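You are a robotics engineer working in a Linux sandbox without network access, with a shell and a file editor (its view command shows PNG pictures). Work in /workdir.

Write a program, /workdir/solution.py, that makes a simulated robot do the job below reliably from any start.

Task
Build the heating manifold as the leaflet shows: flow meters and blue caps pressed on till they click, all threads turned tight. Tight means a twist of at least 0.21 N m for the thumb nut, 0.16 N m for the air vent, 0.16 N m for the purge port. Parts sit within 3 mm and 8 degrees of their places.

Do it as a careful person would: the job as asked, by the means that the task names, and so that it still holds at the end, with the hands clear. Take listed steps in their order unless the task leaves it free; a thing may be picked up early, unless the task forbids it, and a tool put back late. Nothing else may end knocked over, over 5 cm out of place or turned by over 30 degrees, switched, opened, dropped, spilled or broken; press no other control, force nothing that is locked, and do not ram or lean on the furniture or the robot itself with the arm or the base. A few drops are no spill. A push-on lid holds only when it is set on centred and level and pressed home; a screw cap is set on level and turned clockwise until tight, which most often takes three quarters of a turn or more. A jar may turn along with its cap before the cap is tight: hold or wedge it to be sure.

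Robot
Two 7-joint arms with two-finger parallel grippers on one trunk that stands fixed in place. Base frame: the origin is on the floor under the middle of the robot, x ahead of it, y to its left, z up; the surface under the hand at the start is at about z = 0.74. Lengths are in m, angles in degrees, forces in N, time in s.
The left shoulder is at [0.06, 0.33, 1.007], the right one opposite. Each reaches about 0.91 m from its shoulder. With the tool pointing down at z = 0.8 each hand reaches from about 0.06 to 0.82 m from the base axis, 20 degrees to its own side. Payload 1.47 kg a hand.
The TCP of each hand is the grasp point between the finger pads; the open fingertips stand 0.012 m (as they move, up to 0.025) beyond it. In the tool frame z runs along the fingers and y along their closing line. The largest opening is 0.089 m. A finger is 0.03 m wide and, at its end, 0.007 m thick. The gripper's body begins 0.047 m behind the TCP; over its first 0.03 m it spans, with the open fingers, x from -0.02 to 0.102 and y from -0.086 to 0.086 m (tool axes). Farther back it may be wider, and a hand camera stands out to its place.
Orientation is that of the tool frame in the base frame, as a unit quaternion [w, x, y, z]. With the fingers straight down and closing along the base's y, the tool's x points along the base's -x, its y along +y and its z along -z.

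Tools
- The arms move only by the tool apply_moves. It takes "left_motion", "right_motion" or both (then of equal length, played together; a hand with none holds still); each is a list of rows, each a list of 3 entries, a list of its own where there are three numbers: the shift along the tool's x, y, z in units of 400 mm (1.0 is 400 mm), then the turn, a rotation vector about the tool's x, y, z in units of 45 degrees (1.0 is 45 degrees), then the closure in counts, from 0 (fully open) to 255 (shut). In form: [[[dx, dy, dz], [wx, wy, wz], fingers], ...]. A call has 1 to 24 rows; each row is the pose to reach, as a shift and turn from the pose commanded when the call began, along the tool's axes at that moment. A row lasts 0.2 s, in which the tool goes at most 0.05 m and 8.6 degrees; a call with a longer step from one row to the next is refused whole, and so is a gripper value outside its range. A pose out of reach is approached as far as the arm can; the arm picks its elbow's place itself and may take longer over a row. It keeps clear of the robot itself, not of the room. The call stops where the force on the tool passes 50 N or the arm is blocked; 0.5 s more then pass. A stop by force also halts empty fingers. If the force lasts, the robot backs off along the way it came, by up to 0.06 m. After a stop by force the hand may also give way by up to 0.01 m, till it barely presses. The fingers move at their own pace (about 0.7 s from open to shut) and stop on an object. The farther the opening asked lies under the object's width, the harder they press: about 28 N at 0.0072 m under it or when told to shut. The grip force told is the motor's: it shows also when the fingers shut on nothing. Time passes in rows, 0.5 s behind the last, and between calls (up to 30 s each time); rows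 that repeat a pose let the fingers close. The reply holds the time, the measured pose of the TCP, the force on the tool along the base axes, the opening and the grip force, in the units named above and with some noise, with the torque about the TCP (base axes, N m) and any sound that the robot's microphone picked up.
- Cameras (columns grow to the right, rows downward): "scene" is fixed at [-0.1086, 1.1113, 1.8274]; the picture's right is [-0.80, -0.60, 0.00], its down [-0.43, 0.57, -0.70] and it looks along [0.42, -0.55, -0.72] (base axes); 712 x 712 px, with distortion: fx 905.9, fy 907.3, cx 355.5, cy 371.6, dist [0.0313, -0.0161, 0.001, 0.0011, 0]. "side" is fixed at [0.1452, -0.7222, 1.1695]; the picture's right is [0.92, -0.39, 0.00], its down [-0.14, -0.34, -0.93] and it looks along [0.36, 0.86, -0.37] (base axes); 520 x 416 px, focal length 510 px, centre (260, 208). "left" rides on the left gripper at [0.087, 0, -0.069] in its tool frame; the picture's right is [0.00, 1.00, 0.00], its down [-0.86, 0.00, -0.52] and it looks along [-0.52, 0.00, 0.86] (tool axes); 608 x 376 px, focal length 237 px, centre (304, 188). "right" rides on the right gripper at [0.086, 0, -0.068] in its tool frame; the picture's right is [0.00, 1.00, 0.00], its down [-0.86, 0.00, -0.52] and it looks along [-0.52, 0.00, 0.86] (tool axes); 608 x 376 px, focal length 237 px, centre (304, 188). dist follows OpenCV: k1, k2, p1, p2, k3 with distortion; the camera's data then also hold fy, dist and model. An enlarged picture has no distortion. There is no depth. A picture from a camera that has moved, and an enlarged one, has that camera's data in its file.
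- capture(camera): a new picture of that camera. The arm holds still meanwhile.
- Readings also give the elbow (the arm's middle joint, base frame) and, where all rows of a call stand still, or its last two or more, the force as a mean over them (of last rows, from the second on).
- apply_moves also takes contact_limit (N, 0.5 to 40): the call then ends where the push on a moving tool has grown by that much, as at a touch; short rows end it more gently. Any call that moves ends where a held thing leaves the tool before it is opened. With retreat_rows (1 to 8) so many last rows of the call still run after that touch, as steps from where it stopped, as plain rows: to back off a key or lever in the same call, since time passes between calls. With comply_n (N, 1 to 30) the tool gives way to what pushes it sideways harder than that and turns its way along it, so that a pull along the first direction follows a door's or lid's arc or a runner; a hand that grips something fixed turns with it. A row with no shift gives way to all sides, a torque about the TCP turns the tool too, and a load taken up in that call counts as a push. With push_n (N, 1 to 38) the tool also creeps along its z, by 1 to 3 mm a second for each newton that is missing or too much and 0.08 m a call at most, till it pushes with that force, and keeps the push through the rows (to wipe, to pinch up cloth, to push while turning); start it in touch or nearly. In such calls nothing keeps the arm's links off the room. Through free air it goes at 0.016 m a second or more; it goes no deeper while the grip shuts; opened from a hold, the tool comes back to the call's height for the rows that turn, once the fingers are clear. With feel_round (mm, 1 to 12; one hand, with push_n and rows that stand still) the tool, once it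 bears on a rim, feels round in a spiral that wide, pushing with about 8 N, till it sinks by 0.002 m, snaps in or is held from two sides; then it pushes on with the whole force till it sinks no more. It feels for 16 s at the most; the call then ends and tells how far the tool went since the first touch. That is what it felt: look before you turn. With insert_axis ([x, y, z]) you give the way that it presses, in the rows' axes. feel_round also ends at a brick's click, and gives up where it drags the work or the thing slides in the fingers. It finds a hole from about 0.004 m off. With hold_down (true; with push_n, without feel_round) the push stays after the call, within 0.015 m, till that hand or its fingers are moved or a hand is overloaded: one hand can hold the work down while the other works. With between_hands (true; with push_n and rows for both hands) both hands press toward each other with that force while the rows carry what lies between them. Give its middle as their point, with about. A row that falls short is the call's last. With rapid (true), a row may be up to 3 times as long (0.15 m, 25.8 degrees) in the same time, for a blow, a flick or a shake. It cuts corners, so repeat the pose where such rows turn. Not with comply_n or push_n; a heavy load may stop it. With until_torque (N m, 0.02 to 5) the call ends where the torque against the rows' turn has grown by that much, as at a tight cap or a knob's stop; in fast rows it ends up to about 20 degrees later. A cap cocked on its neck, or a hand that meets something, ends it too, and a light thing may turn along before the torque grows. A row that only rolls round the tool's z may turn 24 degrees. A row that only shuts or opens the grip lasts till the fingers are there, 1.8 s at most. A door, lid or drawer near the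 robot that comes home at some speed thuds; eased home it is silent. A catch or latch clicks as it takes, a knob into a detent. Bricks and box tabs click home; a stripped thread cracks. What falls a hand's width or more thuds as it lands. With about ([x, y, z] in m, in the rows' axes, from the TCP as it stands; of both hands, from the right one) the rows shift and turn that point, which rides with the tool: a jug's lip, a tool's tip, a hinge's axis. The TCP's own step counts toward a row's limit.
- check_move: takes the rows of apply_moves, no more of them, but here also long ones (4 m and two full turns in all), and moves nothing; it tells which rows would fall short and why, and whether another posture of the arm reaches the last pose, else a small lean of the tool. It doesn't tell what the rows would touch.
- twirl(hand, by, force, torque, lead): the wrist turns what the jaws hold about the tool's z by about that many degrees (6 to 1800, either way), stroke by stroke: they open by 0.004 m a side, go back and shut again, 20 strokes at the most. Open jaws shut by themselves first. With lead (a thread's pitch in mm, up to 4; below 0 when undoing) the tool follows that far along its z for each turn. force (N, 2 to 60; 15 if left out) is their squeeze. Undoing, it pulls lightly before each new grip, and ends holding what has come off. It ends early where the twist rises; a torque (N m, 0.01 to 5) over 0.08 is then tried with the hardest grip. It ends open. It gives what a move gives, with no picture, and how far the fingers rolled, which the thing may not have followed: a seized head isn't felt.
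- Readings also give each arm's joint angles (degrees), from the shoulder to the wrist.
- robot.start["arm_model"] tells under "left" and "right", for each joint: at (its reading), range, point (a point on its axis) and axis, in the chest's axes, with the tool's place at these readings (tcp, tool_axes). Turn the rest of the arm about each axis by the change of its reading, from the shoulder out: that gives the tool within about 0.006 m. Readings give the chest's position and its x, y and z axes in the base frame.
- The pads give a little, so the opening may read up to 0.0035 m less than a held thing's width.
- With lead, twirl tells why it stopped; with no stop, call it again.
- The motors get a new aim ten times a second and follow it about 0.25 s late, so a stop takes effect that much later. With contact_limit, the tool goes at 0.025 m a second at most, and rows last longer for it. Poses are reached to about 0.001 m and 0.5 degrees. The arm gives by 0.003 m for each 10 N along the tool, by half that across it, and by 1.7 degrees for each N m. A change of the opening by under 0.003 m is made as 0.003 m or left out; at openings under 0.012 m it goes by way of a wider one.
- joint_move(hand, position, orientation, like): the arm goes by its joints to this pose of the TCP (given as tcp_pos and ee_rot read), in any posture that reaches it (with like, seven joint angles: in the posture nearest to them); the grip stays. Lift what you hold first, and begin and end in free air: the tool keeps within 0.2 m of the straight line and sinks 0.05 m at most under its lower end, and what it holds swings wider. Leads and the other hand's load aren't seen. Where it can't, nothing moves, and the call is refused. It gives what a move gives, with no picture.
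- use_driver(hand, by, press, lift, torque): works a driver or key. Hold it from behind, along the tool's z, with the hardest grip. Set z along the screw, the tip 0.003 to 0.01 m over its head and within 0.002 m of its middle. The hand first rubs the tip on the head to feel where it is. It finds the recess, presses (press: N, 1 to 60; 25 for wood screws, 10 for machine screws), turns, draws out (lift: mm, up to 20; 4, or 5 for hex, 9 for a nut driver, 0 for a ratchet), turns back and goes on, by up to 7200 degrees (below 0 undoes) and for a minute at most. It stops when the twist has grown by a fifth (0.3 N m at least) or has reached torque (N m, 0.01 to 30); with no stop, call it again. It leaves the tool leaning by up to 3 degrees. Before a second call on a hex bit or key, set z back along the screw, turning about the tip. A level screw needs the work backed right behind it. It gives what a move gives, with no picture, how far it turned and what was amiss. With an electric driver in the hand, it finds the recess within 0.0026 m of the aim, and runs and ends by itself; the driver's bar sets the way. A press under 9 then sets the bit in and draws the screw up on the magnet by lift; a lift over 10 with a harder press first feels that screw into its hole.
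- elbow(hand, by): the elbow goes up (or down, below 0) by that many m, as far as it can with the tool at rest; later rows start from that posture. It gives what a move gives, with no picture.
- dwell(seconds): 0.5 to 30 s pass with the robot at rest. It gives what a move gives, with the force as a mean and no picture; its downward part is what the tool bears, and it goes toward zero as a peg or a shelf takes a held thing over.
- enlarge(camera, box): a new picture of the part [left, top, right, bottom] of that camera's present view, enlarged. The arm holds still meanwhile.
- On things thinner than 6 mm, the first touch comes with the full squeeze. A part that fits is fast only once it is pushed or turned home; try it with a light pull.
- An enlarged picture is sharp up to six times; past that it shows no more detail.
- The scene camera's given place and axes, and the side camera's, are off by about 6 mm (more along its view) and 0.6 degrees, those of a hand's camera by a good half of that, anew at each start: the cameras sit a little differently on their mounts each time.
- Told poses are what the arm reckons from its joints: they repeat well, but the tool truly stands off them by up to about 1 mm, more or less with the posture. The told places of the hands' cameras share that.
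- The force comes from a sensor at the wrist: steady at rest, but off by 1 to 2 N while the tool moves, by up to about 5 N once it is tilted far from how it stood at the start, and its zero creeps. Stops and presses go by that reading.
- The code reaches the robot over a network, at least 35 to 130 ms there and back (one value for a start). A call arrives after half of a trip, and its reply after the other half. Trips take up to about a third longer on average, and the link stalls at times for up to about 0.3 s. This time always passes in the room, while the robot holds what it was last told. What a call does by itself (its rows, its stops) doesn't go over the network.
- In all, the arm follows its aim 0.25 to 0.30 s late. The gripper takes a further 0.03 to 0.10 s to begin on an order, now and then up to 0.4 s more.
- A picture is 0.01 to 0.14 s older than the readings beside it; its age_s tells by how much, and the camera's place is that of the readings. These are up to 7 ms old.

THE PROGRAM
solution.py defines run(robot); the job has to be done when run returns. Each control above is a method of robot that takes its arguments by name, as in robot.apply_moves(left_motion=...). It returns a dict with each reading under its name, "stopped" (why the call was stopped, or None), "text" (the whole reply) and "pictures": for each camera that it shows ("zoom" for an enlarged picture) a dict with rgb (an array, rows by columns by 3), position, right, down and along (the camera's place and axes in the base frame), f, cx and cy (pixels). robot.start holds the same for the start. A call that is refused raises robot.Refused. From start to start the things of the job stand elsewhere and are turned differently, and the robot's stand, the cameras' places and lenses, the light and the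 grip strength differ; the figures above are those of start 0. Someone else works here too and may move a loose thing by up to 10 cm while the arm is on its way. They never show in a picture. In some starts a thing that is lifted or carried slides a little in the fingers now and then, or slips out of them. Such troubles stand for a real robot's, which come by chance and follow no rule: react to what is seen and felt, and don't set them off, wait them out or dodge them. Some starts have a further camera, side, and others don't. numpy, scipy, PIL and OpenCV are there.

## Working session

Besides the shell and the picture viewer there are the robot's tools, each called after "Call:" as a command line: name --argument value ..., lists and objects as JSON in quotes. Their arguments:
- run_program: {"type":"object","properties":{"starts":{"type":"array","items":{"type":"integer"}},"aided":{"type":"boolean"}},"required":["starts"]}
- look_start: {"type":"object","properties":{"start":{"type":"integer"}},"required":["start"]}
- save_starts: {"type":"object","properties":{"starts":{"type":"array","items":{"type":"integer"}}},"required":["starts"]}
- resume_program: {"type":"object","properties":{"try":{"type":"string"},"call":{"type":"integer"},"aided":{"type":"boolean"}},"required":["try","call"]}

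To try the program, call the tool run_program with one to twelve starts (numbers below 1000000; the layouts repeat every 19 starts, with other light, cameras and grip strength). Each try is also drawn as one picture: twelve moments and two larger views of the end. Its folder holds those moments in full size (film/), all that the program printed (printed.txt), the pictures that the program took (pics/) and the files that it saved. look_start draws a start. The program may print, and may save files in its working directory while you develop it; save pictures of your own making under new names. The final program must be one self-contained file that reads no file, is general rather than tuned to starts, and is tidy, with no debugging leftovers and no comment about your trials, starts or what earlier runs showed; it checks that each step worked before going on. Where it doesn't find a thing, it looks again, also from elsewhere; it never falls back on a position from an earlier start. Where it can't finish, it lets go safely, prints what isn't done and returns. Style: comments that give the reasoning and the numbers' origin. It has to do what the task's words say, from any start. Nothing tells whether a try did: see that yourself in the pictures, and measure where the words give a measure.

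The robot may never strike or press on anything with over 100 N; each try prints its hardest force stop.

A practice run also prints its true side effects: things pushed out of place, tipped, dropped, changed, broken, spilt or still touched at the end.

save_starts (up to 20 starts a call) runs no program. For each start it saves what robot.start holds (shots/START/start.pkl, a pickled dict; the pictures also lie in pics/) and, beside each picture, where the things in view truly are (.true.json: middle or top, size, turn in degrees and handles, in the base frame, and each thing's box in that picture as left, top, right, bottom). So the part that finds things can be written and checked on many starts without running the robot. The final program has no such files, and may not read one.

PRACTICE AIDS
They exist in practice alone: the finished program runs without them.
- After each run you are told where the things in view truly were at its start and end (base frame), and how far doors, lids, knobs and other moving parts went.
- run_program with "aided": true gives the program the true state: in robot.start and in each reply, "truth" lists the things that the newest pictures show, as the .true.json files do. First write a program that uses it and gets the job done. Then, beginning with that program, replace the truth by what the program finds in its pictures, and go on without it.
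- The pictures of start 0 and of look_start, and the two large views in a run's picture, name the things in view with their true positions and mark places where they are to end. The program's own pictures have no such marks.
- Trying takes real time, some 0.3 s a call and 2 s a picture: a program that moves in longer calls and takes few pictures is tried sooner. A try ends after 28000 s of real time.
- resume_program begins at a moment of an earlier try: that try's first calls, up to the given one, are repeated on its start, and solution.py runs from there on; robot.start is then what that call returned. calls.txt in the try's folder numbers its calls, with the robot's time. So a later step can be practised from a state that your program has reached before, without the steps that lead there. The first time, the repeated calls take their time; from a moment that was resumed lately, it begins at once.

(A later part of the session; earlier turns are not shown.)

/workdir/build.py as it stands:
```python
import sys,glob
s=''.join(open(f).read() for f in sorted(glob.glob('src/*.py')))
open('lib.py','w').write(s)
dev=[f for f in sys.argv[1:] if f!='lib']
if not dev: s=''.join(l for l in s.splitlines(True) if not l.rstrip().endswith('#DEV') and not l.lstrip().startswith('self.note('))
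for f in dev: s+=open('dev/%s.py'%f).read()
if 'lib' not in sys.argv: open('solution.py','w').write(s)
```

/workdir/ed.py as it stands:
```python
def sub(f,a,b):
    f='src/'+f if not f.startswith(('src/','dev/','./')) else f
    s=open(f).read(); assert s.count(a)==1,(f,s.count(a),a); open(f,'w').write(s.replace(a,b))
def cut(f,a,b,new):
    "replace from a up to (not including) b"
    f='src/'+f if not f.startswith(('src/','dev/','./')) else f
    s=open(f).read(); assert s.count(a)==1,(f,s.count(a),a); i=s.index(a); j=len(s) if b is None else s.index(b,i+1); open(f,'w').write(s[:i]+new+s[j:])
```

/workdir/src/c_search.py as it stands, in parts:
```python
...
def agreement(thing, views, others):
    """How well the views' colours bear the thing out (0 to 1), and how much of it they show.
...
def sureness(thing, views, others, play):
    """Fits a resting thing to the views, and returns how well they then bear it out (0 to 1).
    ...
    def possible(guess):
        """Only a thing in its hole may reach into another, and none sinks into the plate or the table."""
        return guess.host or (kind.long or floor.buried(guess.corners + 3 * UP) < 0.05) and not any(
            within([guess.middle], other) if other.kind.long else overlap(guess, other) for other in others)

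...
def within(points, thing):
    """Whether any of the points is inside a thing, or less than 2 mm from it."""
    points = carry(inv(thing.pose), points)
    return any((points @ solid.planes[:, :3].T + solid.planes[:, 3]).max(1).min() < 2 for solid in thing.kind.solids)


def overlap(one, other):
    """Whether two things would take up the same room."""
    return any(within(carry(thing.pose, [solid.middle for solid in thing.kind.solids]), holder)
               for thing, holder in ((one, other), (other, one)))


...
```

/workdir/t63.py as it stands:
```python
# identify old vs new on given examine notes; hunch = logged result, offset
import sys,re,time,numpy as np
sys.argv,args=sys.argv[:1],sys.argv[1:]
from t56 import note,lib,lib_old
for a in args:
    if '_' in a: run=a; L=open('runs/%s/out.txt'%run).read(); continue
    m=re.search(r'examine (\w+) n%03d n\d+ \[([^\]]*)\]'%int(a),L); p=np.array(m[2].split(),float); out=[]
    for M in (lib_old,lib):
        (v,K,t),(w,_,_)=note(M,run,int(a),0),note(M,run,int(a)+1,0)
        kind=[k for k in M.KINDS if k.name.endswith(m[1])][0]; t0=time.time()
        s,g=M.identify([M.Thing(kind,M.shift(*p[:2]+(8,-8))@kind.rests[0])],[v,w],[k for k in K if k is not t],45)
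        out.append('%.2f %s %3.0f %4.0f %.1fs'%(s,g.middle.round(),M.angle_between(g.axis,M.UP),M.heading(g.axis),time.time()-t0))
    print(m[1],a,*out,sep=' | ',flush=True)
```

```bash
cd /workdir && cp final_v1.py solution.py && cat src/c_search.py
```

```text
# ------------------------------------------------------------ finding things

def look_down(view, images, spots, height):
    """The values of the view's images at these spots of a level plane; zero outside the picture."""
    pixels, _ = view.project(np.concatenate([spots, np.full((*spots.shape[:2], 1), height)], 2))
    return [cv2.remap(image, np.clip(pixels, -9, 9999).astype(np.float32), None, cv2.INTER_LINEAR) for image in images]


def plan(area, cell):
    """The spots of a grid over an area, which is given by its lowest and highest x and y."""
    return np.stack(np.meshgrid(*(np.arange(*ends, cell) for ends in np.transpose(area)), indexing='ij'), -1)


def find_table(views):
    """The area of the table top, from the rows and columns in which its colour shows.

    The floor has that colour too, so the near end is put where the robot's own stand ends.
    """
    spots = plan([(400, -900), (1100, 1200)], 5)
    bare = sum(look_down(view, [(view.likeness[0] - 0.5) * ~view.cover(view.fingers, 2).any(0)], spots, 0)[0]
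               for view in views) > 0.1
    columns = np.flatnonzero(bare[:80].mean(0) > 0.75)
    rows = np.flatnonzero(bare[:, columns].mean(1) > 0.5)
    return np.array([(180, spots[0, columns[0], 1]), spots[rows[-1], columns[-1]]], float) + [(0, 10), (-35, -10)]


def unexplained(view, known):
    """For each pixel, how far the known things leave it open (0 to 1)."""
    masks = view.cover(known, 1.5)
    explained = (masks * view.backdrop).max(0)
    printed = masks[[MATERIALS.index('paper'), MATERIALS.index('unsure')]].any(0)
    return cv2.erode(1 - explained, np.ones((2, 2))) * ~(printed | view.cover(view.fingers, 1).any(0))


def template(kind, rest, cell):
    """80 points of a resting thing's upper surface and 30 of the table round it, with their materials."""
    thing = Thing(kind, rest)
    points, materials = thing.surface(cell)
    # Rare materials count for more, since they tell which way round a thing is.
    weights = np.bincount(materials)[materials] ** -0.5 * (materials != MATERIALS.index('unsure'))
    chosen = np.searchsorted(np.cumsum(weights), (np.arange(80) + 0.5) / 80 * weights.sum())
    rim = (thing.corners[:, None, :2] + 2 * cell * np.array([(1, 0), (0, 1), (-1, 0), (0, -1)])).reshape(-1, 2)
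    rim = rim[ConvexHull(rim).vertices]
    rim = np.vstack([rim, rim[0]])
    along = np.r_[0, np.cumsum(norm(np.diff(rim, axis=0), axis=1))]
    marks = np.arange(30) / 30 * along[-1]
    rim = np.c_[np.interp(marks, along, rim[:, 0]), np.interp(marks, along, rim[:, 1]), np.zeros(30)]
    return np.vstack([points[chosen], rim]), np.r_[materials[chosen], np.zeros(30, int)]


def suspects(kind, rests, views, openness, area, least=0.2):
    """The poses at which the kind's templates match the colours that the views show, the best first."""
    cell = float(np.clip(kind.radius / 25, 2.5, 6))
    spots, found = plan(area + [(0, 0), (100 * (kind is LEAFLET), 0)], cell), []     # it hides the table's end

    @cache
    def layer(material, height):
        """From -1 to 1; a pixel that could just as well show the table tells nothing."""
        images = [view.likeness[material] * (1 - 0.5 * view.likeness[0] * bool(material)) - 0.5 for view in views]
        votes, weights = sum(np.array(look_down(view, [image * weight, weight], spots, height))
                             for view, image, weight in zip(views, images, openness))
        return 2 * votes / (weights + 0.2)

    for rest in rests:
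        points, materials = template(kind, rest, cell)
        keys, layers = np.unique(np.c_[materials, np.round(points[:, 2] / 2 / cell)].astype(int),
                                 axis=0, return_inverse=True)
        maps = np.array([layer(material, level * 2 * cell) for material, level in keys], np.float32)
        rows, columns = np.nonzero(ndimage.maximum_filter(maps[1:].max(0), 5) > 0.3)
        border = int(abs(points).max() * 1.5 / cell) + 2
        maps = np.pad(maps, ((0, 0), (border, border), (border, border)))
        strides = np.array(maps.strides) // maps.itemsize
        starts = (rows + border) * strides[1] + columns + border
        yaws = (np.arange(-45, 46, 3) if kind is LEAFLET else np.arange(0, 360, 6) if kind.long
                else np.arange(0, 360, 15) if abs(rest[2, 2]) < 0.99 else [0])
        scores = np.zeros((len(yaws), len(rows)), np.float32)
        for row, yaw in zip(scores, yaws):
            for offset in np.c_[layers, np.round(carry(turn(z=yaw), points)[:, :2] / cell)].astype(int) @ strides:
                row += maps.ravel()[starts + offset]
        best = scores.max(0) / len(points)
        for _ in range(kind.count + (2 if kind.long else 8)):
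            if not (best > least).any():
                break
            peak = best.argmax()
            at = spots[rows[peak], columns[peak]]
            found.append((best[peak], shift(*at) @ turn(z=yaws[scores[:, peak].argmax()]) @ rest))
            best[norm(spots[rows, columns] - at, axis=1) < np.clip(kind.radius, 20, 60)] = -1
    return [Thing(kind, at) for _, at in sorted(found, key=lambda pair: -pair[0])]


def resting(kind, rests, views, openness, area, others):
    """Suspects that rest in these ways, on the table or flat on a long thing."""
    return [perch(guess, others) for guess in suspects(kind, rests, views, openness, area)]


def leaning(kind, views, openness, area, others):
    """Suspects that are caught on or against other things, up to the ports' height: two for each slant."""
    if kind not in HOLDS:
        return []
    if kind.long:
        pitches = np.degrees(np.arcsin(np.array([0, 14, -14, 30, -30, 50, -50]) / (kind.high - kind.low)[1]))
        ways = product(kind.rolls, pitches, (0, 5, 16, 33, 48))
    else:
        ways = product(np.linspace(0, 180, 9), [0], (0, 6, 13, 20, 30, 40, 48, 55, 62))
    ground, guesses, slants = Ground(others), [], Counter()
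    for guess in suspects(kind, [kind.tipped(*way) for way in ways], views, openness, area, 0.05):
        slant = tuple(guess.pose[2, :3].round(2))
        if (slants[slant] < 2 and ground.over(guess.surface(5, -UP)[0], 4) < 5
                and not any(overlap(guess, other) for other in neighbours(guess, others, 0))):
            guess.perched = True
            guesses.append(guess)
            slants[slant] += 1
    return guesses[:16]


def neighbours(thing, others, gap=150):
    return [other for other in others if other is not thing
            and norm(other.middle - thing.middle) < other.kind.radius + thing.kind.radius + gap]


def agreement(thing, views, others):
    """How well the views' colours bear the thing out (0 to 1), and how much of it they show.

    It must have its own colours, other ones than the place would have without it, and end
    where it should: 2 to 6 mm outside its outline the surroundings show.
    """
    others = neighbours(thing, others)
    hits, counts, shown = np.zeros(3), np.zeros(3), 0
    for view in views:
        pixels, depth = view.project(thing.corners)
        if not view.inside(pixels[depth > 10]).any():
            continue
        pixels = np.clip(pixels, -view.size, 2 * view.size)
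        step = max(np.ptp(pixels, axis=0).max() / 50, 1)
        rim = np.ceil(max(6 * view.focal / depth.mean(), 5) / step)
        xs, ys = (np.arange(low, high, step)
                  for low, high in zip(pixels.min(0) - rim * step, pixels.max(0) + rim * step))
        pixels = grid(xs, ys).round()
        reach, _, material = view.cast(pixels, [thing])
        before, _, behind = view.cast(pixels, others + view.fingers)
        apart = ndimage.distance_transform_edt(np.isinf(reach).reshape(len(xs), -1)).ravel()
        on = np.isfinite(reach) & (material != MATERIALS.index('unsure'))
        front = on & (reach < before) & view.inside(pixels)
        around = (apart > rim / 3) & (apart <= rim) & (behind != MATERIALS.index('unsure')) & view.inside(pixels)
        shown += front.sum() / max(on.sum(), 1)
        for index, (part, expected) in enumerate(((front, material), (around, behind), (front, behind))):
            columns, rows = pixels[part].astype(int).T
            hits[index] += (view.backdrop if index else view.likeness)[expected[part], rows, columns].sum()
            counts[index] += part.sum()
    own, surroundings, anyway = hits / np.maximum(counts, 1)
    return own * surroundings * min((1 - anyway) / 0.4, 1), shown


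def settle(thing, views, others, play=6):
    """Fits a resting thing from at most about play mm off; returns the support.

    One that lies on another thing may also be higher or lower than thought, and slanted.
    """
    views = [view for view in views if view.inside(view.project(thing.corners)[0]).any()]
    scales = [scale for scale in (8, 4, 2, 1, 0.5) if scale <= play * 0.7]
    loose = play * thing.perched
    return fit([thing], views, neighbours(thing, others),
               (play, play, loose / 2, loose * 1.5, loose * 1.5, play), scales)


def sureness(thing, views, others, play):
    """Fits a resting thing to the views, and returns how well they then bear it out (0 to 1).

    Real things mostly score 0.4 to 0.8, chance likenesses under 0.3.  One with evenly
    spaced holes looks much the same one hole further on, so those places are tried too.
    """
    def score(at):
        guess = copy(thing)
        guess.pose = at
        support = settle(guess, views, others, play)
        colour, shown = agreement(guess, views, others)
        return colour * support * min(shown / min(0.6, 40 / guess.kind.radius), 1), guess.pose

    others = [other for other in others if other is not thing]
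    scores = [score(thing.pose)]
    for pitch in {SUPPLY: (-50, 50), RETURN: (-50, 50), BLOCK: (-60, 60)}.get(thing.kind, ()):
        scores += [pair for pair in [score(scores[0][1] @ shift(y=pitch))] if pair[0] > 0.3]
    best, thing.pose = max(scores, key=lambda pair: pair[0])
    return best * (0.9 if thing.perched else 1)     # with more freedom a wrong pose fits a little better, too


def perch(thing, others):
    """Raises a small thing onto whatever long thing is under its middle."""
    supports = [other for other in others if other.kind.long and other.kind is not LEAFLET]
    drop = cast(thing.middle * (1, 1, 0) + UP * 200, -UP[None], supports)[0][0]
    if np.isfinite(drop) and thing.kind.radius < 100:
        thing.pose, thing.perched = shift(z=200 - drop) @ thing.pose, True
    return thing


def lacking(kind, things):
    return sum(thing.kind is kind for thing in things) < kind.count


def find(kinds, views, known, area, former=None):
    """Adds to known the things of these kinds that it lacks and the views show, the surest first.

    What is found explains its pixels away, so a further round may bring out more.
    With former, things are known to have been elsewhere and may have tumbled.  Those places
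    are tried too, but count for less if a close look has failed to show the thing there.
    """
    kinds = [kind for kind in kinds if lacking(kind, known)]
    openness = [unexplained(view, known) for view in views] if kinds else []
    judged = []
    for kind in kinds:
        earlier = [thing for thing in former or () if thing.kind is kind and not thing.host]
        guesses = resting(kind, kind.rests[:1] if former is None else kind.rests, views, openness, area, known)
        guesses += [] if former is None else leaning(kind, views, openness, area, known)
        for thing in [copy(old) for old in earlier] + guesses:
            if agreement(thing, views, known)[0] > 0.15:
                score = sureness(thing, views, known, 12 if kind.long else 6)
                for old in earlier:
                    if norm(old.middle - thing.middle) < 5:
                        score, thing.doubts = score - 0.12 * old.doubts, old.doubts
                judged.append((score, thing))
    found = []
    for score, thing in sorted(judged, key=lambda pair: -pair[0]):
        thing.dbg = score  #DEV
        # Doubtful ones wait for a round in which nothing better is found.
        if (score > (0.35 if found else 0.25) and lacking(thing.kind, known)
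                and not any(overlap(thing, other) for other in known)):
            known.append(thing)
            found.append(thing)
    return found + find(kinds, views, known, area, former) if found else []


def identify(hunches, views, others, spread):
    """The likeliest way that a thing rests near where it seems to be, from close views; and how sure that is.

    Beside or on other things it may also lean at any angle, which views from two sides can tell.
    """
    def possible(guess):
        """Only a thing in its hole may reach into another, and none sinks into the plate or the table."""
        return guess.host or (kind.long or floor.buried(guess.corners + 3 * UP) < 0.05) and not any(
            within([guess.middle], other) if other.kind.long else overlap(guess, other) for other in others)

    def judge(guesses):
        judged = [(sureness(guess, views, others, 6), guess) for guess in guesses
                  if agreement(guess, views, others)[0] > 0.15]
        return [(score, guess) for score, guess in judged if possible(guess)]

    floor = Ground([other for other in others if other.kind is PLATE])
    kind, area = hunches[0].kind, hunches[0].middle[:2] + np.array([[-spread], [spread]])
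    openness = [unexplained(view, others) for view in views]
    guesses = resting(kind, kind.rests, views, openness, area, others) + leaning(kind, views, openness, area, others)
    for guess in [copy(guess) for guess in guesses if lies(guess.pose) and not kind.long]:      # end for end
        across = np.cross(guess.axis, UP) / norm(guess.axis[:2])
        guess.pose = shift(*guess.middle) @ turn(*180 * across) @ shift(*-guess.middle) @ guess.pose
        guesses.append(guess)
    judged = judge(guesses + [copy(hunch) for hunch in hunches])
    score, best = max(judged, key=lambda pair: pair[0], default=(0, hunches[0]))
    if score < 0.55 and not kind.long:      # the place is often right where the pose is not
        guesses = [perch(Thing(kind, shift(*best.middle[:2]) @ turn(z=yaw) @ rest), others)
                   for rest in kind.rests for yaw in range(0, 360, 20 if abs(rest[2, 2]) < 0.99 else 360)]
        judged += judge(sorted(guesses, key=lambda guess: -agreement(guess, views, others)[0])[:8])
    DBG[:] = sorted([(s, round(angle_between(g.axis, UP)), round(heading(g.axis)), g.perched, bool(g.host)) for s, g in judged], reverse=True)[:4]  #DEV
    return max(judged, key=lambda pair: pair[0], default=(0, hunches[0]))
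DBG=[]  #DEV


def as_one(group):
    """A thing with its riders, as the only one of a kind of its own."""
    solids = [Solid(MATERIALS[solid.material], carry(inv(group[0].pose) @ thing.pose, solid.corners))
              for thing in group for solid in thing.kind.solids]
    return Thing(Kind(group[0].kind.name, solids, long=True), group[0].pose)


def within(points, thing):
    """Whether any of the points is inside a thing, or less than 2 mm from it."""
    points = carry(inv(thing.pose), points)
    return any((points @ solid.planes[:, :3].T + solid.planes[:, 3]).max(1).min() < 2 for solid in thing.kind.solids)


def overlap(one, other):
    """Whether two things would take up the same room."""
    return any(within(carry(thing.pose, [solid.middle for solid in thing.kind.solids]), holder)
               for thing, holder in ((one, other), (other, one)))


def lies_on(upper, lower):
    return upper.perched and upper is not lower and np.isfinite(cast(upper.middle, -UP[None], [lower])[0][0])
```

```bash
cd /workdir && cat src/e_plan.py
```

```text
# ------------------------------------------------------------------ planning

class Ground:
    """The heights of everything on the table, in cells of 2 mm, widened by several margins."""

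    MARGINS = ((14, 0), (8, 0.4), (4, 1.5), (2, 5), (0, 20))    # each with the cost of having no more room than that
    CORNER, SHAPE = np.array([-200, -1000]), (750, 1150)

    def __init__(self, things):
        heights = np.zeros(self.SHAPE, np.float32)
        for thing in things + [Thing(MOUNT, shift(x, y)) for x, y, _ in SHOULDERS.values()]:
            points = thing.surface(1.9)[0]
            np.maximum.at(heights, self.cells(points), points[:, 2])
        self.heights = {margin: cv2.dilate(heights, cv2.getStructuringElement(cv2.MORPH_ELLIPSE, (margin + 1,) * 2))
                        for margin, _ in self.MARGINS}

    def cells(self, points):
        return tuple(((points[:, :2] - self.CORNER) / 2).astype(int).clip(0, np.subtract(self.SHAPE, 1)).T)

    def over(self, points, margin=14):
        """How far the points could sink before one is beside or on something."""
        return (points[:, 2] - self.heights[margin][self.cells(points)]).min()

    def buried(self, points):
        """The share of the points that are under the top of something."""
        return np.mean(points[:, 2] < self.heights[0][self.cells(points)])

    def room(self, point):
        """How far it is from a point to the nearest thing."""
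        return 2 * norm(np.argwhere(self.heights[0] > 0) - np.ravel(self.cells(point[None])), axis=1).min()

    def squeeze(self, tool, opening, least=2):
        """The cost of coming straight down to a pose; infinite if the hand has less than the least room."""
        points = carry(tool, hand_skin(round(opening)))
        if self.over(points, least) < 0.5:
            return np.inf
        return next(cost for margin, cost in self.MARGINS if self.over(points, margin) >= 0.5)


class Hold(NamedTuple):
    """Where a kind is held, and how it may be let go."""
    tips: float             # upright: the fingertips' height in the thing's frame
    station: float          # lying, or long: the place along it
    topple: float = 1       # let go leaning by this much, it still falls upright: its shape tells


# Bars are held at their balance point, between two outlets.  Parts that lie are held so far
# from the foot that the fingers stay clear of what they are then stood on.
HOLDS = {SUPPLY: Hold(3, 5), RETURN: Hold(3, 5), STRAP: Hold(1.5, 0), NUT: Hold(4.5, 9, 62), RING: Hold(1.5, 6, 50),
         CAP: Hold(8, 24, 20), INSERT: Hold(13.5, 22), METER: Hold(21.5, 41), VENT: Hold(30, 40), PURGE: Hold(34, 38)}
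# Long things as they may be rolled: the roll, the width then, and how far off the station the hold is.
# A bar on its side is held by its foot and the top of one of the middle ports.
FACES = {STRAP: [(roll, 10 if roll else 20, along) for roll in (0, 90, -90) for along in (0, -30, 30)],
         **dict.fromkeys(BARS, [(0, 32.4, 0), (180, 32.4, 0), *product((90, -90), [46], (22, -22))])}
STEMS = {METER: 12, INSERT: 12, VENT: 10, PURGE: 10}        # their lengths


def lowest_tip(tool, opening):
    return carry(tool, hand_skin(round(opening))[:2 * len(FINGER_SKIN)])[:, 2].min()


def pinch(thing, point, orientation, lowest, width=None):
    """The tool pose with the pads' lowest part over a point and the fingers down to this height,
    and how wide the thing is between them there."""
    def place(width):
        tool = orientation @ shift(11 * np.sin(2 * np.arcsin(orientation[2, 0])), 0, 5 - fingertip(width))
        return shift(point[0], point[1], lowest - lowest_tip(tool, width)) @ tool

    if not width:
        width, seen_from = 0, inv(place(25))
        for solid in thing.kind.solids:
            core = carry(thing.pose, np.outer(np.linspace(*np.sort(solid.corners[:, 2])[[0, -1]], 12), UP))
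            x, _, z = carry(seen_from, core).T
            if ((abs(x) < 16) & (abs(z - fingertip(25) + 20) < 21) & (core[:, 2] > lowest - 0.5)).any():
                width = max(width, 2 * norm(solid.corners[:, :2], axis=1).max())
    return place(width), width


def grasps(thing):
    """The ways to hold a thing as it rests: for each style, the width, a cost and tool poses.

    The poses of one style hold the thing alike, but for a turn about its axis.
    """
    kind, hold, foot, styles = thing.kind, HOLDS[thing.kind], thing.corners[:, 2].min(), {}
    if kind.long:
        for (roll, width, along), tilt, yaw in product(FACES[kind], (0, 15, 30, 45, -15, -30, -45), (90, 270)):
            rest = kind.tipped(roll)
            tips = rest[2, 3] + (-8.5 if roll else hold.tips)
            tool, _ = pinch(thing, (0, hold.station + along), tool_pose((0, 0, 0), yaw, tilt), tips, width)
            styles[tilt, yaw, along, roll] = width, 5 * bool(along), [thing.pose @ inv(rest) @ tool]
    elif abs(thing.axis[2]) > 0.94:     # within 20 degrees of upright; else the fingers must shut across its slant
        upright = thing.axis[2] > 0
        point = carry(thing.pose, (0, 0, hold.tips if upright else hold.station + 8))
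        centred = Thing(kind, shift(*-point[:2]) @ thing.pose)
        for tilt in (0, 15, 25, 35, 45, -15, -30, -45) + (() if upright else (58, -58)):
            tool, width = pinch(centred, (0, 0), tool_pose((0, 0, 0), 0, tilt), max(point[2], foot + 1.2))
            styles[tilt, upright] = width, 0, shift(*point[:2]) @ SPINS @ tool
    else:
        for tilt, flip, along in product((0, 20, 35, 45, 55, -20, -35, -45, -55), (0, 180), (0, 8, -22)):
            if 6 <= hold.station + along <= kind.high[2] - 5:
                point = carry(thing.pose, (0, 0, hold.station + along))
                orientation = tool_pose((0, 0, 0), heading(thing.axis) + flip, tilt)
                tool, width = pinch(thing, point, orientation, max(foot + 1.2, point[2] - 12))
                styles[tilt, flip, along] = (
                    width, max(abs(tilt) - 45, 0) / 10 + 2 * (tilt < 0) + 2 * bool(along), [tool])
    return {style: grasp for style, grasp in styles.items() if grasp[0] >= 10}


def snatches(thing):
    """Rough holds from above, for a tight place: at any yaw, off the middle, or leaning toward a finger.

    Yields the width, a cost and the tool pose.  The pads must reach below the widest part.
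    """
    points = np.vstack([thing.corners, thing.surface(2)[0]])
    foot, top = points[:, 2].min(), points[:, 2].max()
    highest = thing.middle[2] - 2.5 if lies(thing.pose) else top - 5
    for low, cost in ((foot + 1.5, 0), (highest - 9, 0.7), (highest, 1.5)):
        met = points[points[:, 2] > low - 8]        # what is well under the fingertips is not in their way
        for yaw, offset, roll in product(range(0, 360, 15), (0, -5, 5, -10, 10), (0, -10, 10, -20, 20)):
            level = tool_pose((met.min(0) + met.max(0)) / 2, yaw) @ shift(offset)
            local = carry(inv(level), met)
            ys = local[abs(local[:, 0]) < 16, 1]
            width, rise = np.ptp(ys), np.ptp(ys) * abs(np.sin(np.radians(roll))) / 2
            height = low - rise if cost else low + 1.5 * rise
            if width < 80 and foot + 1 < height - rise and height + rise <= highest + 0.1:
                tips = shift(z=height - level[2, 3]) @ level @ shift(y=ys.min() + width / 2) @ turn(x=roll)
                yield width, cost + abs(offset) / 4 + abs(roll) / 8 + width / 20, tips @ shift(z=-fingertip(width))


SPINS = np.array([turn(z=angle) for angle in range(0, 360, 15)])


def spins(kind):
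    """The turns about its axis that leave a thing as good as it was."""
    return SPINS[:1] if kind in BARS else SPINS[::12] if kind.long else SPINS


class Reach(NamedTuple):
    cost: float
    tool: np.ndarray
    opening: float


class Move(NamedTuple):
    """One hand takes a thing and puts it at a stop: a pose, on a host or (None) on the table."""
    cost: float
    hand: Hand
    take: Reach
    give: Reach
    width: float
    host: Thing
    stop: np.ndarray
    rough: bool = False     # the thing may turn in the fingers


class Planner:
    """Finds the cheapest few moves that bring one thing somewhere.

    On the way a part can be stood in a wooden block, which gets a lying one upright, or be put
    down on the table, which turns it, brings it nearer or hands it to the other arm.
    """

    def __init__(self, thing, hands, things, spots):
        self.thing, self.kind, self.hands, self.spots = thing, thing.kind, hands, spots
        # A move is worth about a pose at the very end of the reach, and more once some have been made.
        self.each_move = 4 + 3 * thing.moves
        others = [other for other in things if other is not thing]
        self.ground, self.holes = Ground(others), []
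        self.known_takes, self.known_releases, self.known_gives, self.known_routes = {}, {}, {}, {}
        for block, y in product([other for other in others if other.kind is BLOCK and self.kind in STEMS], BLOCK_HOLES):
            seat = block.pose @ shift(0, y, BLOCK_TOP - STEMS[self.kind])
            if self.ground.over(seat[None, :3, 3] + UP * 20) > 0 and norm(seat[:2, 3] - thing.middle[:2]) > 10:
                self.holes.append((block, seat))

    def reach(self, hand, tools, width, costs=0, tight=False):
        """The best of these poses for a hand that opens a little wider than width, or None."""
        tools, best = np.reshape(tools, (-1, 4, 4)), Reach(np.inf, None, 0)
        strains = hand.strain(tools) + costs
        for index in np.argsort(strains):
            for spare, cost in ((14, 0), (7, 1), (4, 4))[:2 + tight]:
                if strains[index] + cost < best.cost:
                    cost += strains[index] + self.ground.squeeze(tools[index], width + spare, 0 if tight else 2)
                    best = min(best, Reach(cost, tools[index], width + spare), key=lambda reach: reach.cost)
        return best if np.isfinite(best.cost) else None

    def takes(self, at):
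        if at.tobytes() not in self.known_takes:
            self.known_takes[at.tobytes()] = [
                (hand, style, width, cost, take) for style, (width, cost, tools) in grasps(Thing(self.kind, at)).items()
                for hand in self.hands if (take := self.reach(hand, tools, width))]
        return self.known_takes[at.tobytes()]

    def releases(self, style, grip, width, slope):
        """The ways to let go over the origin so that the thing comes to rest with its axis at this slope.

        The hand tilts by 60 degrees at most, and its fingers need room over the table, so
        the last bit of a turn and a fall of up to 12 mm may be left to the thing's weight.
        """
        if (style, slope) not in self.known_releases:
            found = self.known_releases[style, slope] = []
            x, _, z = (tool_pose((0, 0, 0), 0) @ inv(grip))[:3, 2]
            upright = float(np.clip(-np.degrees(np.arctan2(x, z)), -60, 60))
            for tilt in {style[0], round(upright), *range(-60, 61, 15)}:
                tool = tool_pose((0, 0, 0), 0, tilt)
                held = Thing(self.kind, tool @ inv(grip))
                lean, foot = abs(angle_between(held.axis, UP) - slope), held.corners[:, 2].min()
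                fall = max(1.1 + foot - lowest_tip(tool, width), 0)
                if (lean < (25 if 45 < slope < 135 else HOLDS[self.kind].topple)
                        and fall < (12 if self.kind is not INSERT or slope else 1)):
                    found.append((lean / 10 + fall / 3, shift(*-held.middle[:2], fall - foot) @ tool))
        return self.known_releases[style, slope]

    def give(self, hand, style, grip, width, host, stop):
        """The best pose at which a hand with this hold leaves the thing at a stop, or None."""
        key = hand, style, stop.tobytes()
        if key not in self.known_gives:
            tools, costs = stop @ spins(self.kind) @ grip, 0
            if host and host.kind is BLOCK:     # if the fingers are in the way, 3 mm of the stem in the hole will do
                fall = max(STEMS[self.kind] + 1.1 - lowest_tip(grip, width), 0)
                tools = shift(z=fall) @ tools if fall < STEMS[self.kind] - 3 else []
            elif not host and self.kind.long:
                if self.kind is STRAP and lies(grip):       # held on its edge: from 40 degrees it falls flat
                    tools = [stop @ spin @ STRAP.tipped(roll) @ grip for spin in spins(STRAP) for roll in (40, -40)]
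                tools = [shift(z=max(1.1 - lowest_tip(tool, width + 7), 0)) @ tool for tool in tools]
            elif not host:
                tools, costs, over = [], [], shift(*carry(stop, self.kind.middle)[:2])
                for cost, tool in self.releases(style, grip, width, round(angle_between(stop[:3, 2], UP))):
                    turns = [turn(z=heading(stop[:3, 2]) - heading((tool @ inv(grip))[:3, 2]))] if lies(stop) else SPINS
                    tools += list(over @ turns @ tool)
                    costs += [cost] * len(turns)
            self.known_gives[key] = self.reach(hand, tools, width, np.array(costs)) if len(tools) else None
        return self.known_gives[key]

    def move(self, at, host, stop, straight=False):
        """The cheapest move from a pose to a stop, or None; straight is with the fingers along its axis."""
        moves = []
        for hand, style, width, cost, take in self.takes(at):
            grip = inv(at) @ take.tool
            if (not straight or grip[2, 2] < -0.98) and (give := self.give(hand, style, grip, width, host, stop)):
                moves.append(Move(cost + take.cost + give.cost + self.each_move, hand, take, give, width, host, stop))
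        return min(moves, key=lambda move: move.cost, default=None)

    def stops(self, rest):
        """Free places on the table for the thing to rest in this way."""
        yaws = range(0, 360, 45) if lies(rest) or self.kind.long else [0]
        points = Thing(self.kind, rest).surface(4)[0] * (1.3, 1.3, 0)
        places = [shift(*spot) @ turn(z=yaw) for spot in self.spots for yaw in yaws]
        free = [place for place in places if self.ground.over(carry(place, points)) >= 0]
        return [(None, place @ rest) for place in free[:120]]

    @cached_property
    def upright_stops(self):
        return self.holes + ([] if lies(self.kind.rests[0]) else self.stops(self.kind.rests[0]))

    @cached_property
    def lying_stops(self):
        """Not for long things, which gain nothing by it."""
        rests = [rest for rest in self.kind.rests if lies(rest) and not self.kind.long]
        return self.stops(rests[0]) if rests else []

    def route(self, at, host, seat, count):
        """The cheapest way to a seat in exactly count moves: its cost and its first move."""
        if (at.tobytes(), count) not in self.known_routes:
            options = [(np.inf, None)]
            if count == 1:
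                options += [(move.cost, move) for move in [self.move(at, host, seat, straight=True)] if move]
            for stop in self.upright_stops if count == 2 else self.lying_stops if count == 3 else []:
                if move := self.move(at, *stop):
                    detour = (norm(stop[1][:2, 3] - at[:2, 3]) + norm(stop[1][:2, 3] - seat[:2, 3])) / 500
                    wobbly = 2 * (self.kind is INSERT and not stop[0])      # it stands on a thin stem
                    options.append((move.cost + detour + wobbly + self.route(stop[1], host, seat, count - 1)[0], move))
            self.known_routes[at.tobytes(), count] = min(options, key=lambda option: option[0])
        return self.known_routes[at.tobytes(), count]

    def toward(self, host, seat):
        """The cost and the first move of the best way to a seat; the move is None if there is no way."""
        best = np.inf, None
        for count in (1, 2, 3):
            if best[0] > count * (self.each_move + 2):
                best = min(best, self.route(self.thing.pose, host, seat, count), key=lambda option: option[0])
        return best

    def aside(self):
        """A move that just gets the thing away from where it is to where there is room, or None."""
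        at, rests = self.thing.pose, self.kind.rests
        if self.kind.long:      # turned back toward its foot as far as a leaning hand can
            rest = next(rest for rest in sorted(rests, key=lambda rest: -rest[2, 2])
                        if self.kind is STRAP or rest[2, :3] @ at[2, :3] > 0.6)
        else:
            rest = min(rests[:3], key=lambda rest: abs(rest[2, 2] - at[2, 2]))
        stops = [stop for _, stop in self.stops(rest) if norm(stop[:2, 3] - at[:2, 3]) > 80]
        moves = (self.rolls() or [move for stop in stops if (move := self.move(at, None, stop))]
                 or (self.drags() if self.kind in BARS else self.snatch(stops)))
        return min(moves, key=lambda move: move.cost - min(self.ground.room(move.stop[:3, 3]), 100) / 20, default=None)

    def rolls(self):
        """Moves that roll a fallen bar back toward its foot, by the hexagon or the square tube at one end.

        Leaning by more than 35 degrees, the lower finger would meet the table.  It is enough to get
        the bar over its next edge; the last of these is at 45 degrees.
        """
        moves, at = [], self.thing.pose
        rolled = np.degrees(np.arctan2(-at[2, 0], at[2, 2]))
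        if self.kind not in BARS or abs(rolled) < 30:
            return []
        flats = [(150, 36, flat) for flat in range(30, 360, 60)] + [(115, 32.4, flat) for flat in range(0, 360, 90)]
        for hand, end, (station, width, flat), yaw, tilt, most in product(
                self.hands, (-1, 1), flats, (90, 270), (0, 25, -25), (35, 20, 8)):
            lean = wrap(rolled + flat)
            by = np.clip(lean - rolled, -most, most) - lean
            if abs(lean) < 45 and abs(rolled + by) < (33 if abs(rolled) < 90 else abs(rolled) - 24):
                grip = (turn(y=flat) @ tool_pose((0, end * station, abs(tilt) / 8), yaw, tilt)
                        @ shift(z=-fingertip(width)))
                take, give = (self.reach(hand, tool, width, tight=True) for tool in (at @ grip, at @ turn(y=by) @ grip))
                if take and give:
                    moves.append(Move(take.cost + give.cost - abs(by) / 10,
                                      hand, take, give, width, None, at @ turn(y=by), True))
        return moves

    def drags(self):
        """Moves that draw a hemmed-in bar by one end, lengthwise or round its other end, to where it can be lifted."""
        moves, at = [], self.thing.pose
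        flat = at @ turn(y=90 * round(np.degrees(np.arctan2(at[2, 0], at[2, 2])) / 90))
        underside = self.thing.surface(6, -UP)[0] + 8 * UP
        for end, (pull, by) in product((-1, 1), ((40, 0), (70, 0), (0, 12), (0, -12), (40, 12), (40, -12))):
            pivot = shift(*carry(at, (0, -140 * end, 0)))
            motion = shift(*at[:3, 1] * (1, 1, 0) * end * pull) @ pivot @ turn(z=by) @ inv(pivot)
            if not self.takes(motion @ at):
                continue
            bumps = self.ground.buried(carry(motion, underside))
            for hand, yaw, tilt in product(self.hands, (90, 270), (0, 25, -25)):
                tool = flat @ tool_pose((0, 115 * end, 0), yaw, tilt) @ shift(z=-fingertip(32.4))
                take, give = (self.reach(hand, where, 32.4, tight=True) for where in (tool, motion @ tool))
                if take and give:
                    moves.append(Move(take.cost + give.cost + 300 * bumps,
                                      hand, take, give, 32.4, None, motion @ at, True))
        return moves

    def rough_takes(self, at):
        """Each hand's best rough hold of the thing at a pose, with the width."""
        holds = [] if self.kind.long else list(snatches(Thing(self.kind, at)))
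        for hand in self.hands:
            takes = [(hand, take, width) for width, cost, tool in holds
                     if (take := self.reach(hand, tool, width, cost, tight=True))]
            yield from sorted(takes, key=lambda option: option[1].cost)[:1]

    def snatch(self, stops):
        """Moves with a rough hold.  The thing is let go with the fingers straight down."""
        moves = []
        for hand, take, width in self.rough_takes(self.thing.pose):
            tool = tool_pose((0, 0, 0), 0)
            held = Thing(self.kind, tool @ inv(take.tool) @ self.thing.pose)
            tool = shift(*-held.middle[:2], max(-held.corners[:, 2].min(), fingertip(width) + 1.1)) @ tool
            moves += [Move(take.cost + give.cost, hand, take, give, width, None, stop, rough=True) for stop in stops
                      if (give := self.reach(hand, shift(*carry(stop, self.kind.middle)[:2]) @ SPINS @ tool, width))]
        return moves

    def rake(self):
        """A move that draws a part out of a corner that is too tight for open fingers, or None.

        The shut fingertips bear on its top.  It goes in a straight line, to where it can be gripped best.
        """
        if self.kind.long:
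            return None
        at, points, moves = self.thing.pose, self.thing.surface(2)[0], []
        top = points[points[:, 2] > points[:, 2].max() - 2].mean(0)
        underside = self.thing.surface(4, -UP)[0] + 4 * UP
        ways = [carry(spin, (1, 0, 0)) for spin in SPINS]
        bumps = [np.mean([self.ground.buried(underside + way * far) for far in (15, 30, 45)]) for way in ways]
        for index, far in product(np.argsort(bumps)[:2], (30, 50, 80)):
            way = ways[index]
            ease = min((take.cost for _, take, _ in self.rough_takes(shift(*way * far) @ at)), default=30)
            for hand, spin, ahead in product(self.hands, SPINS, (0, 6, 12)):
                tool = shift(*top + way * ahead) @ spin @ tool_pose((0, 0, 0), 0) @ shift(z=-fingertip(0))
                reaches = [self.reach(hand, shift(*way * far * part) @ tool, 0, tight=True) for part in (0, 0.5, 1)]
                if all(reaches):
                    moves.append(Move(ease + 100 * bumps[index] + far / 20 + ahead / 2
                                      + max(reach.cost for reach in reaches) / 2,
                                      hand, reaches[0], reaches[2], 0, None, shift(*way * far) @ at, True))
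        return min(moves, key=lambda move: move.cost, default=None)
```

```bash
cd /workdir && cat > e35.py <<'EOF'
from ed import *
cut('c_search.py','''    def possible(guess):''','''    kind, area = hunches[0].kind''','''    def possible(guess):
        """Only a thing in its hole may reach into another."""
        return guess.host or not any(
            within([guess.middle], other) if other.kind.long else overlap(guess, other) for other in others)

    def judge(guesses):
        judged = [(sureness(guess, views, others, 6), guess) for guess in guesses
                  if agreement(guess, views, others)[0] > 0.15]
        return [(score, guess) for score, guess in judged if possible(guess)]

''')
EOF
python3 e35.py && python3 build.py lib && (python3 t63.py 056_start117 206 224 235 245 256 055_start121 20 & python3 t63.py 056_start116 93 137 139 177 250 276 > o2.txt; wait; cat o2.txt)
```

```text
insert | 206 | 0.32 [421. 248.  76.] 161 -135 2.5s | 0.32 [421. 248.  76.] 161 -135 3.4s
insert | 224 | 0.33 [407. 212.   8.] 153 -118 2.6s | 0.33 [407. 212.   8.] 153 -118 4.2s
insert | 235 | 0.28 [405. 216.  18.] 153   85 2.1s | 0.40 [404. 216.  14.]  90   41 3.3s
insert | 245 | 0.29 [406. 217.  12.] 172  -87 2.0s | 0.41 [403. 216.  14.]  91   40 3.6s
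insert | 256 | 0.46 [405. 215.  15.]  90    7 3.0s | 0.47 [405. 215.  15.]  92    6 4.4s
port | 20 | 0.45 [402. 151.  30.] 178  176 2.3s | 0.45 [402. 151.  30.] 178  176 3.0s
meter | 93 | 0.24 [484. 185.  16.]  90 -128 1.5s | 0.25 [489. 188.  16.]  98 -134 2.1s
meter | 137 | 0.35 [481. 182.   9.]  57   41 2.0s | 0.35 [481. 182.   9.]  57   41 3.0s
meter | 139 | 0.34 [483. 181.  13.]  86   49 2.2s | 0.40 [482. 183.   7.]  88   44 2.9s
meter | 177 | 0.40 [479. 182.   7.]  64   32 2.3s | 0.40 [479. 182.   7.]  64   32 3.1s
meter | 250 | 0.45 [482. 187.   7.]  56   30 2.4s | 0.45 [482. 187.   7.]  56   30 3.0s
meter | 276 | 0.40 [479. 180.  14.] 106   45 2.5s | 0.40 [479. 180.  14.] 106   45 3.2s
```

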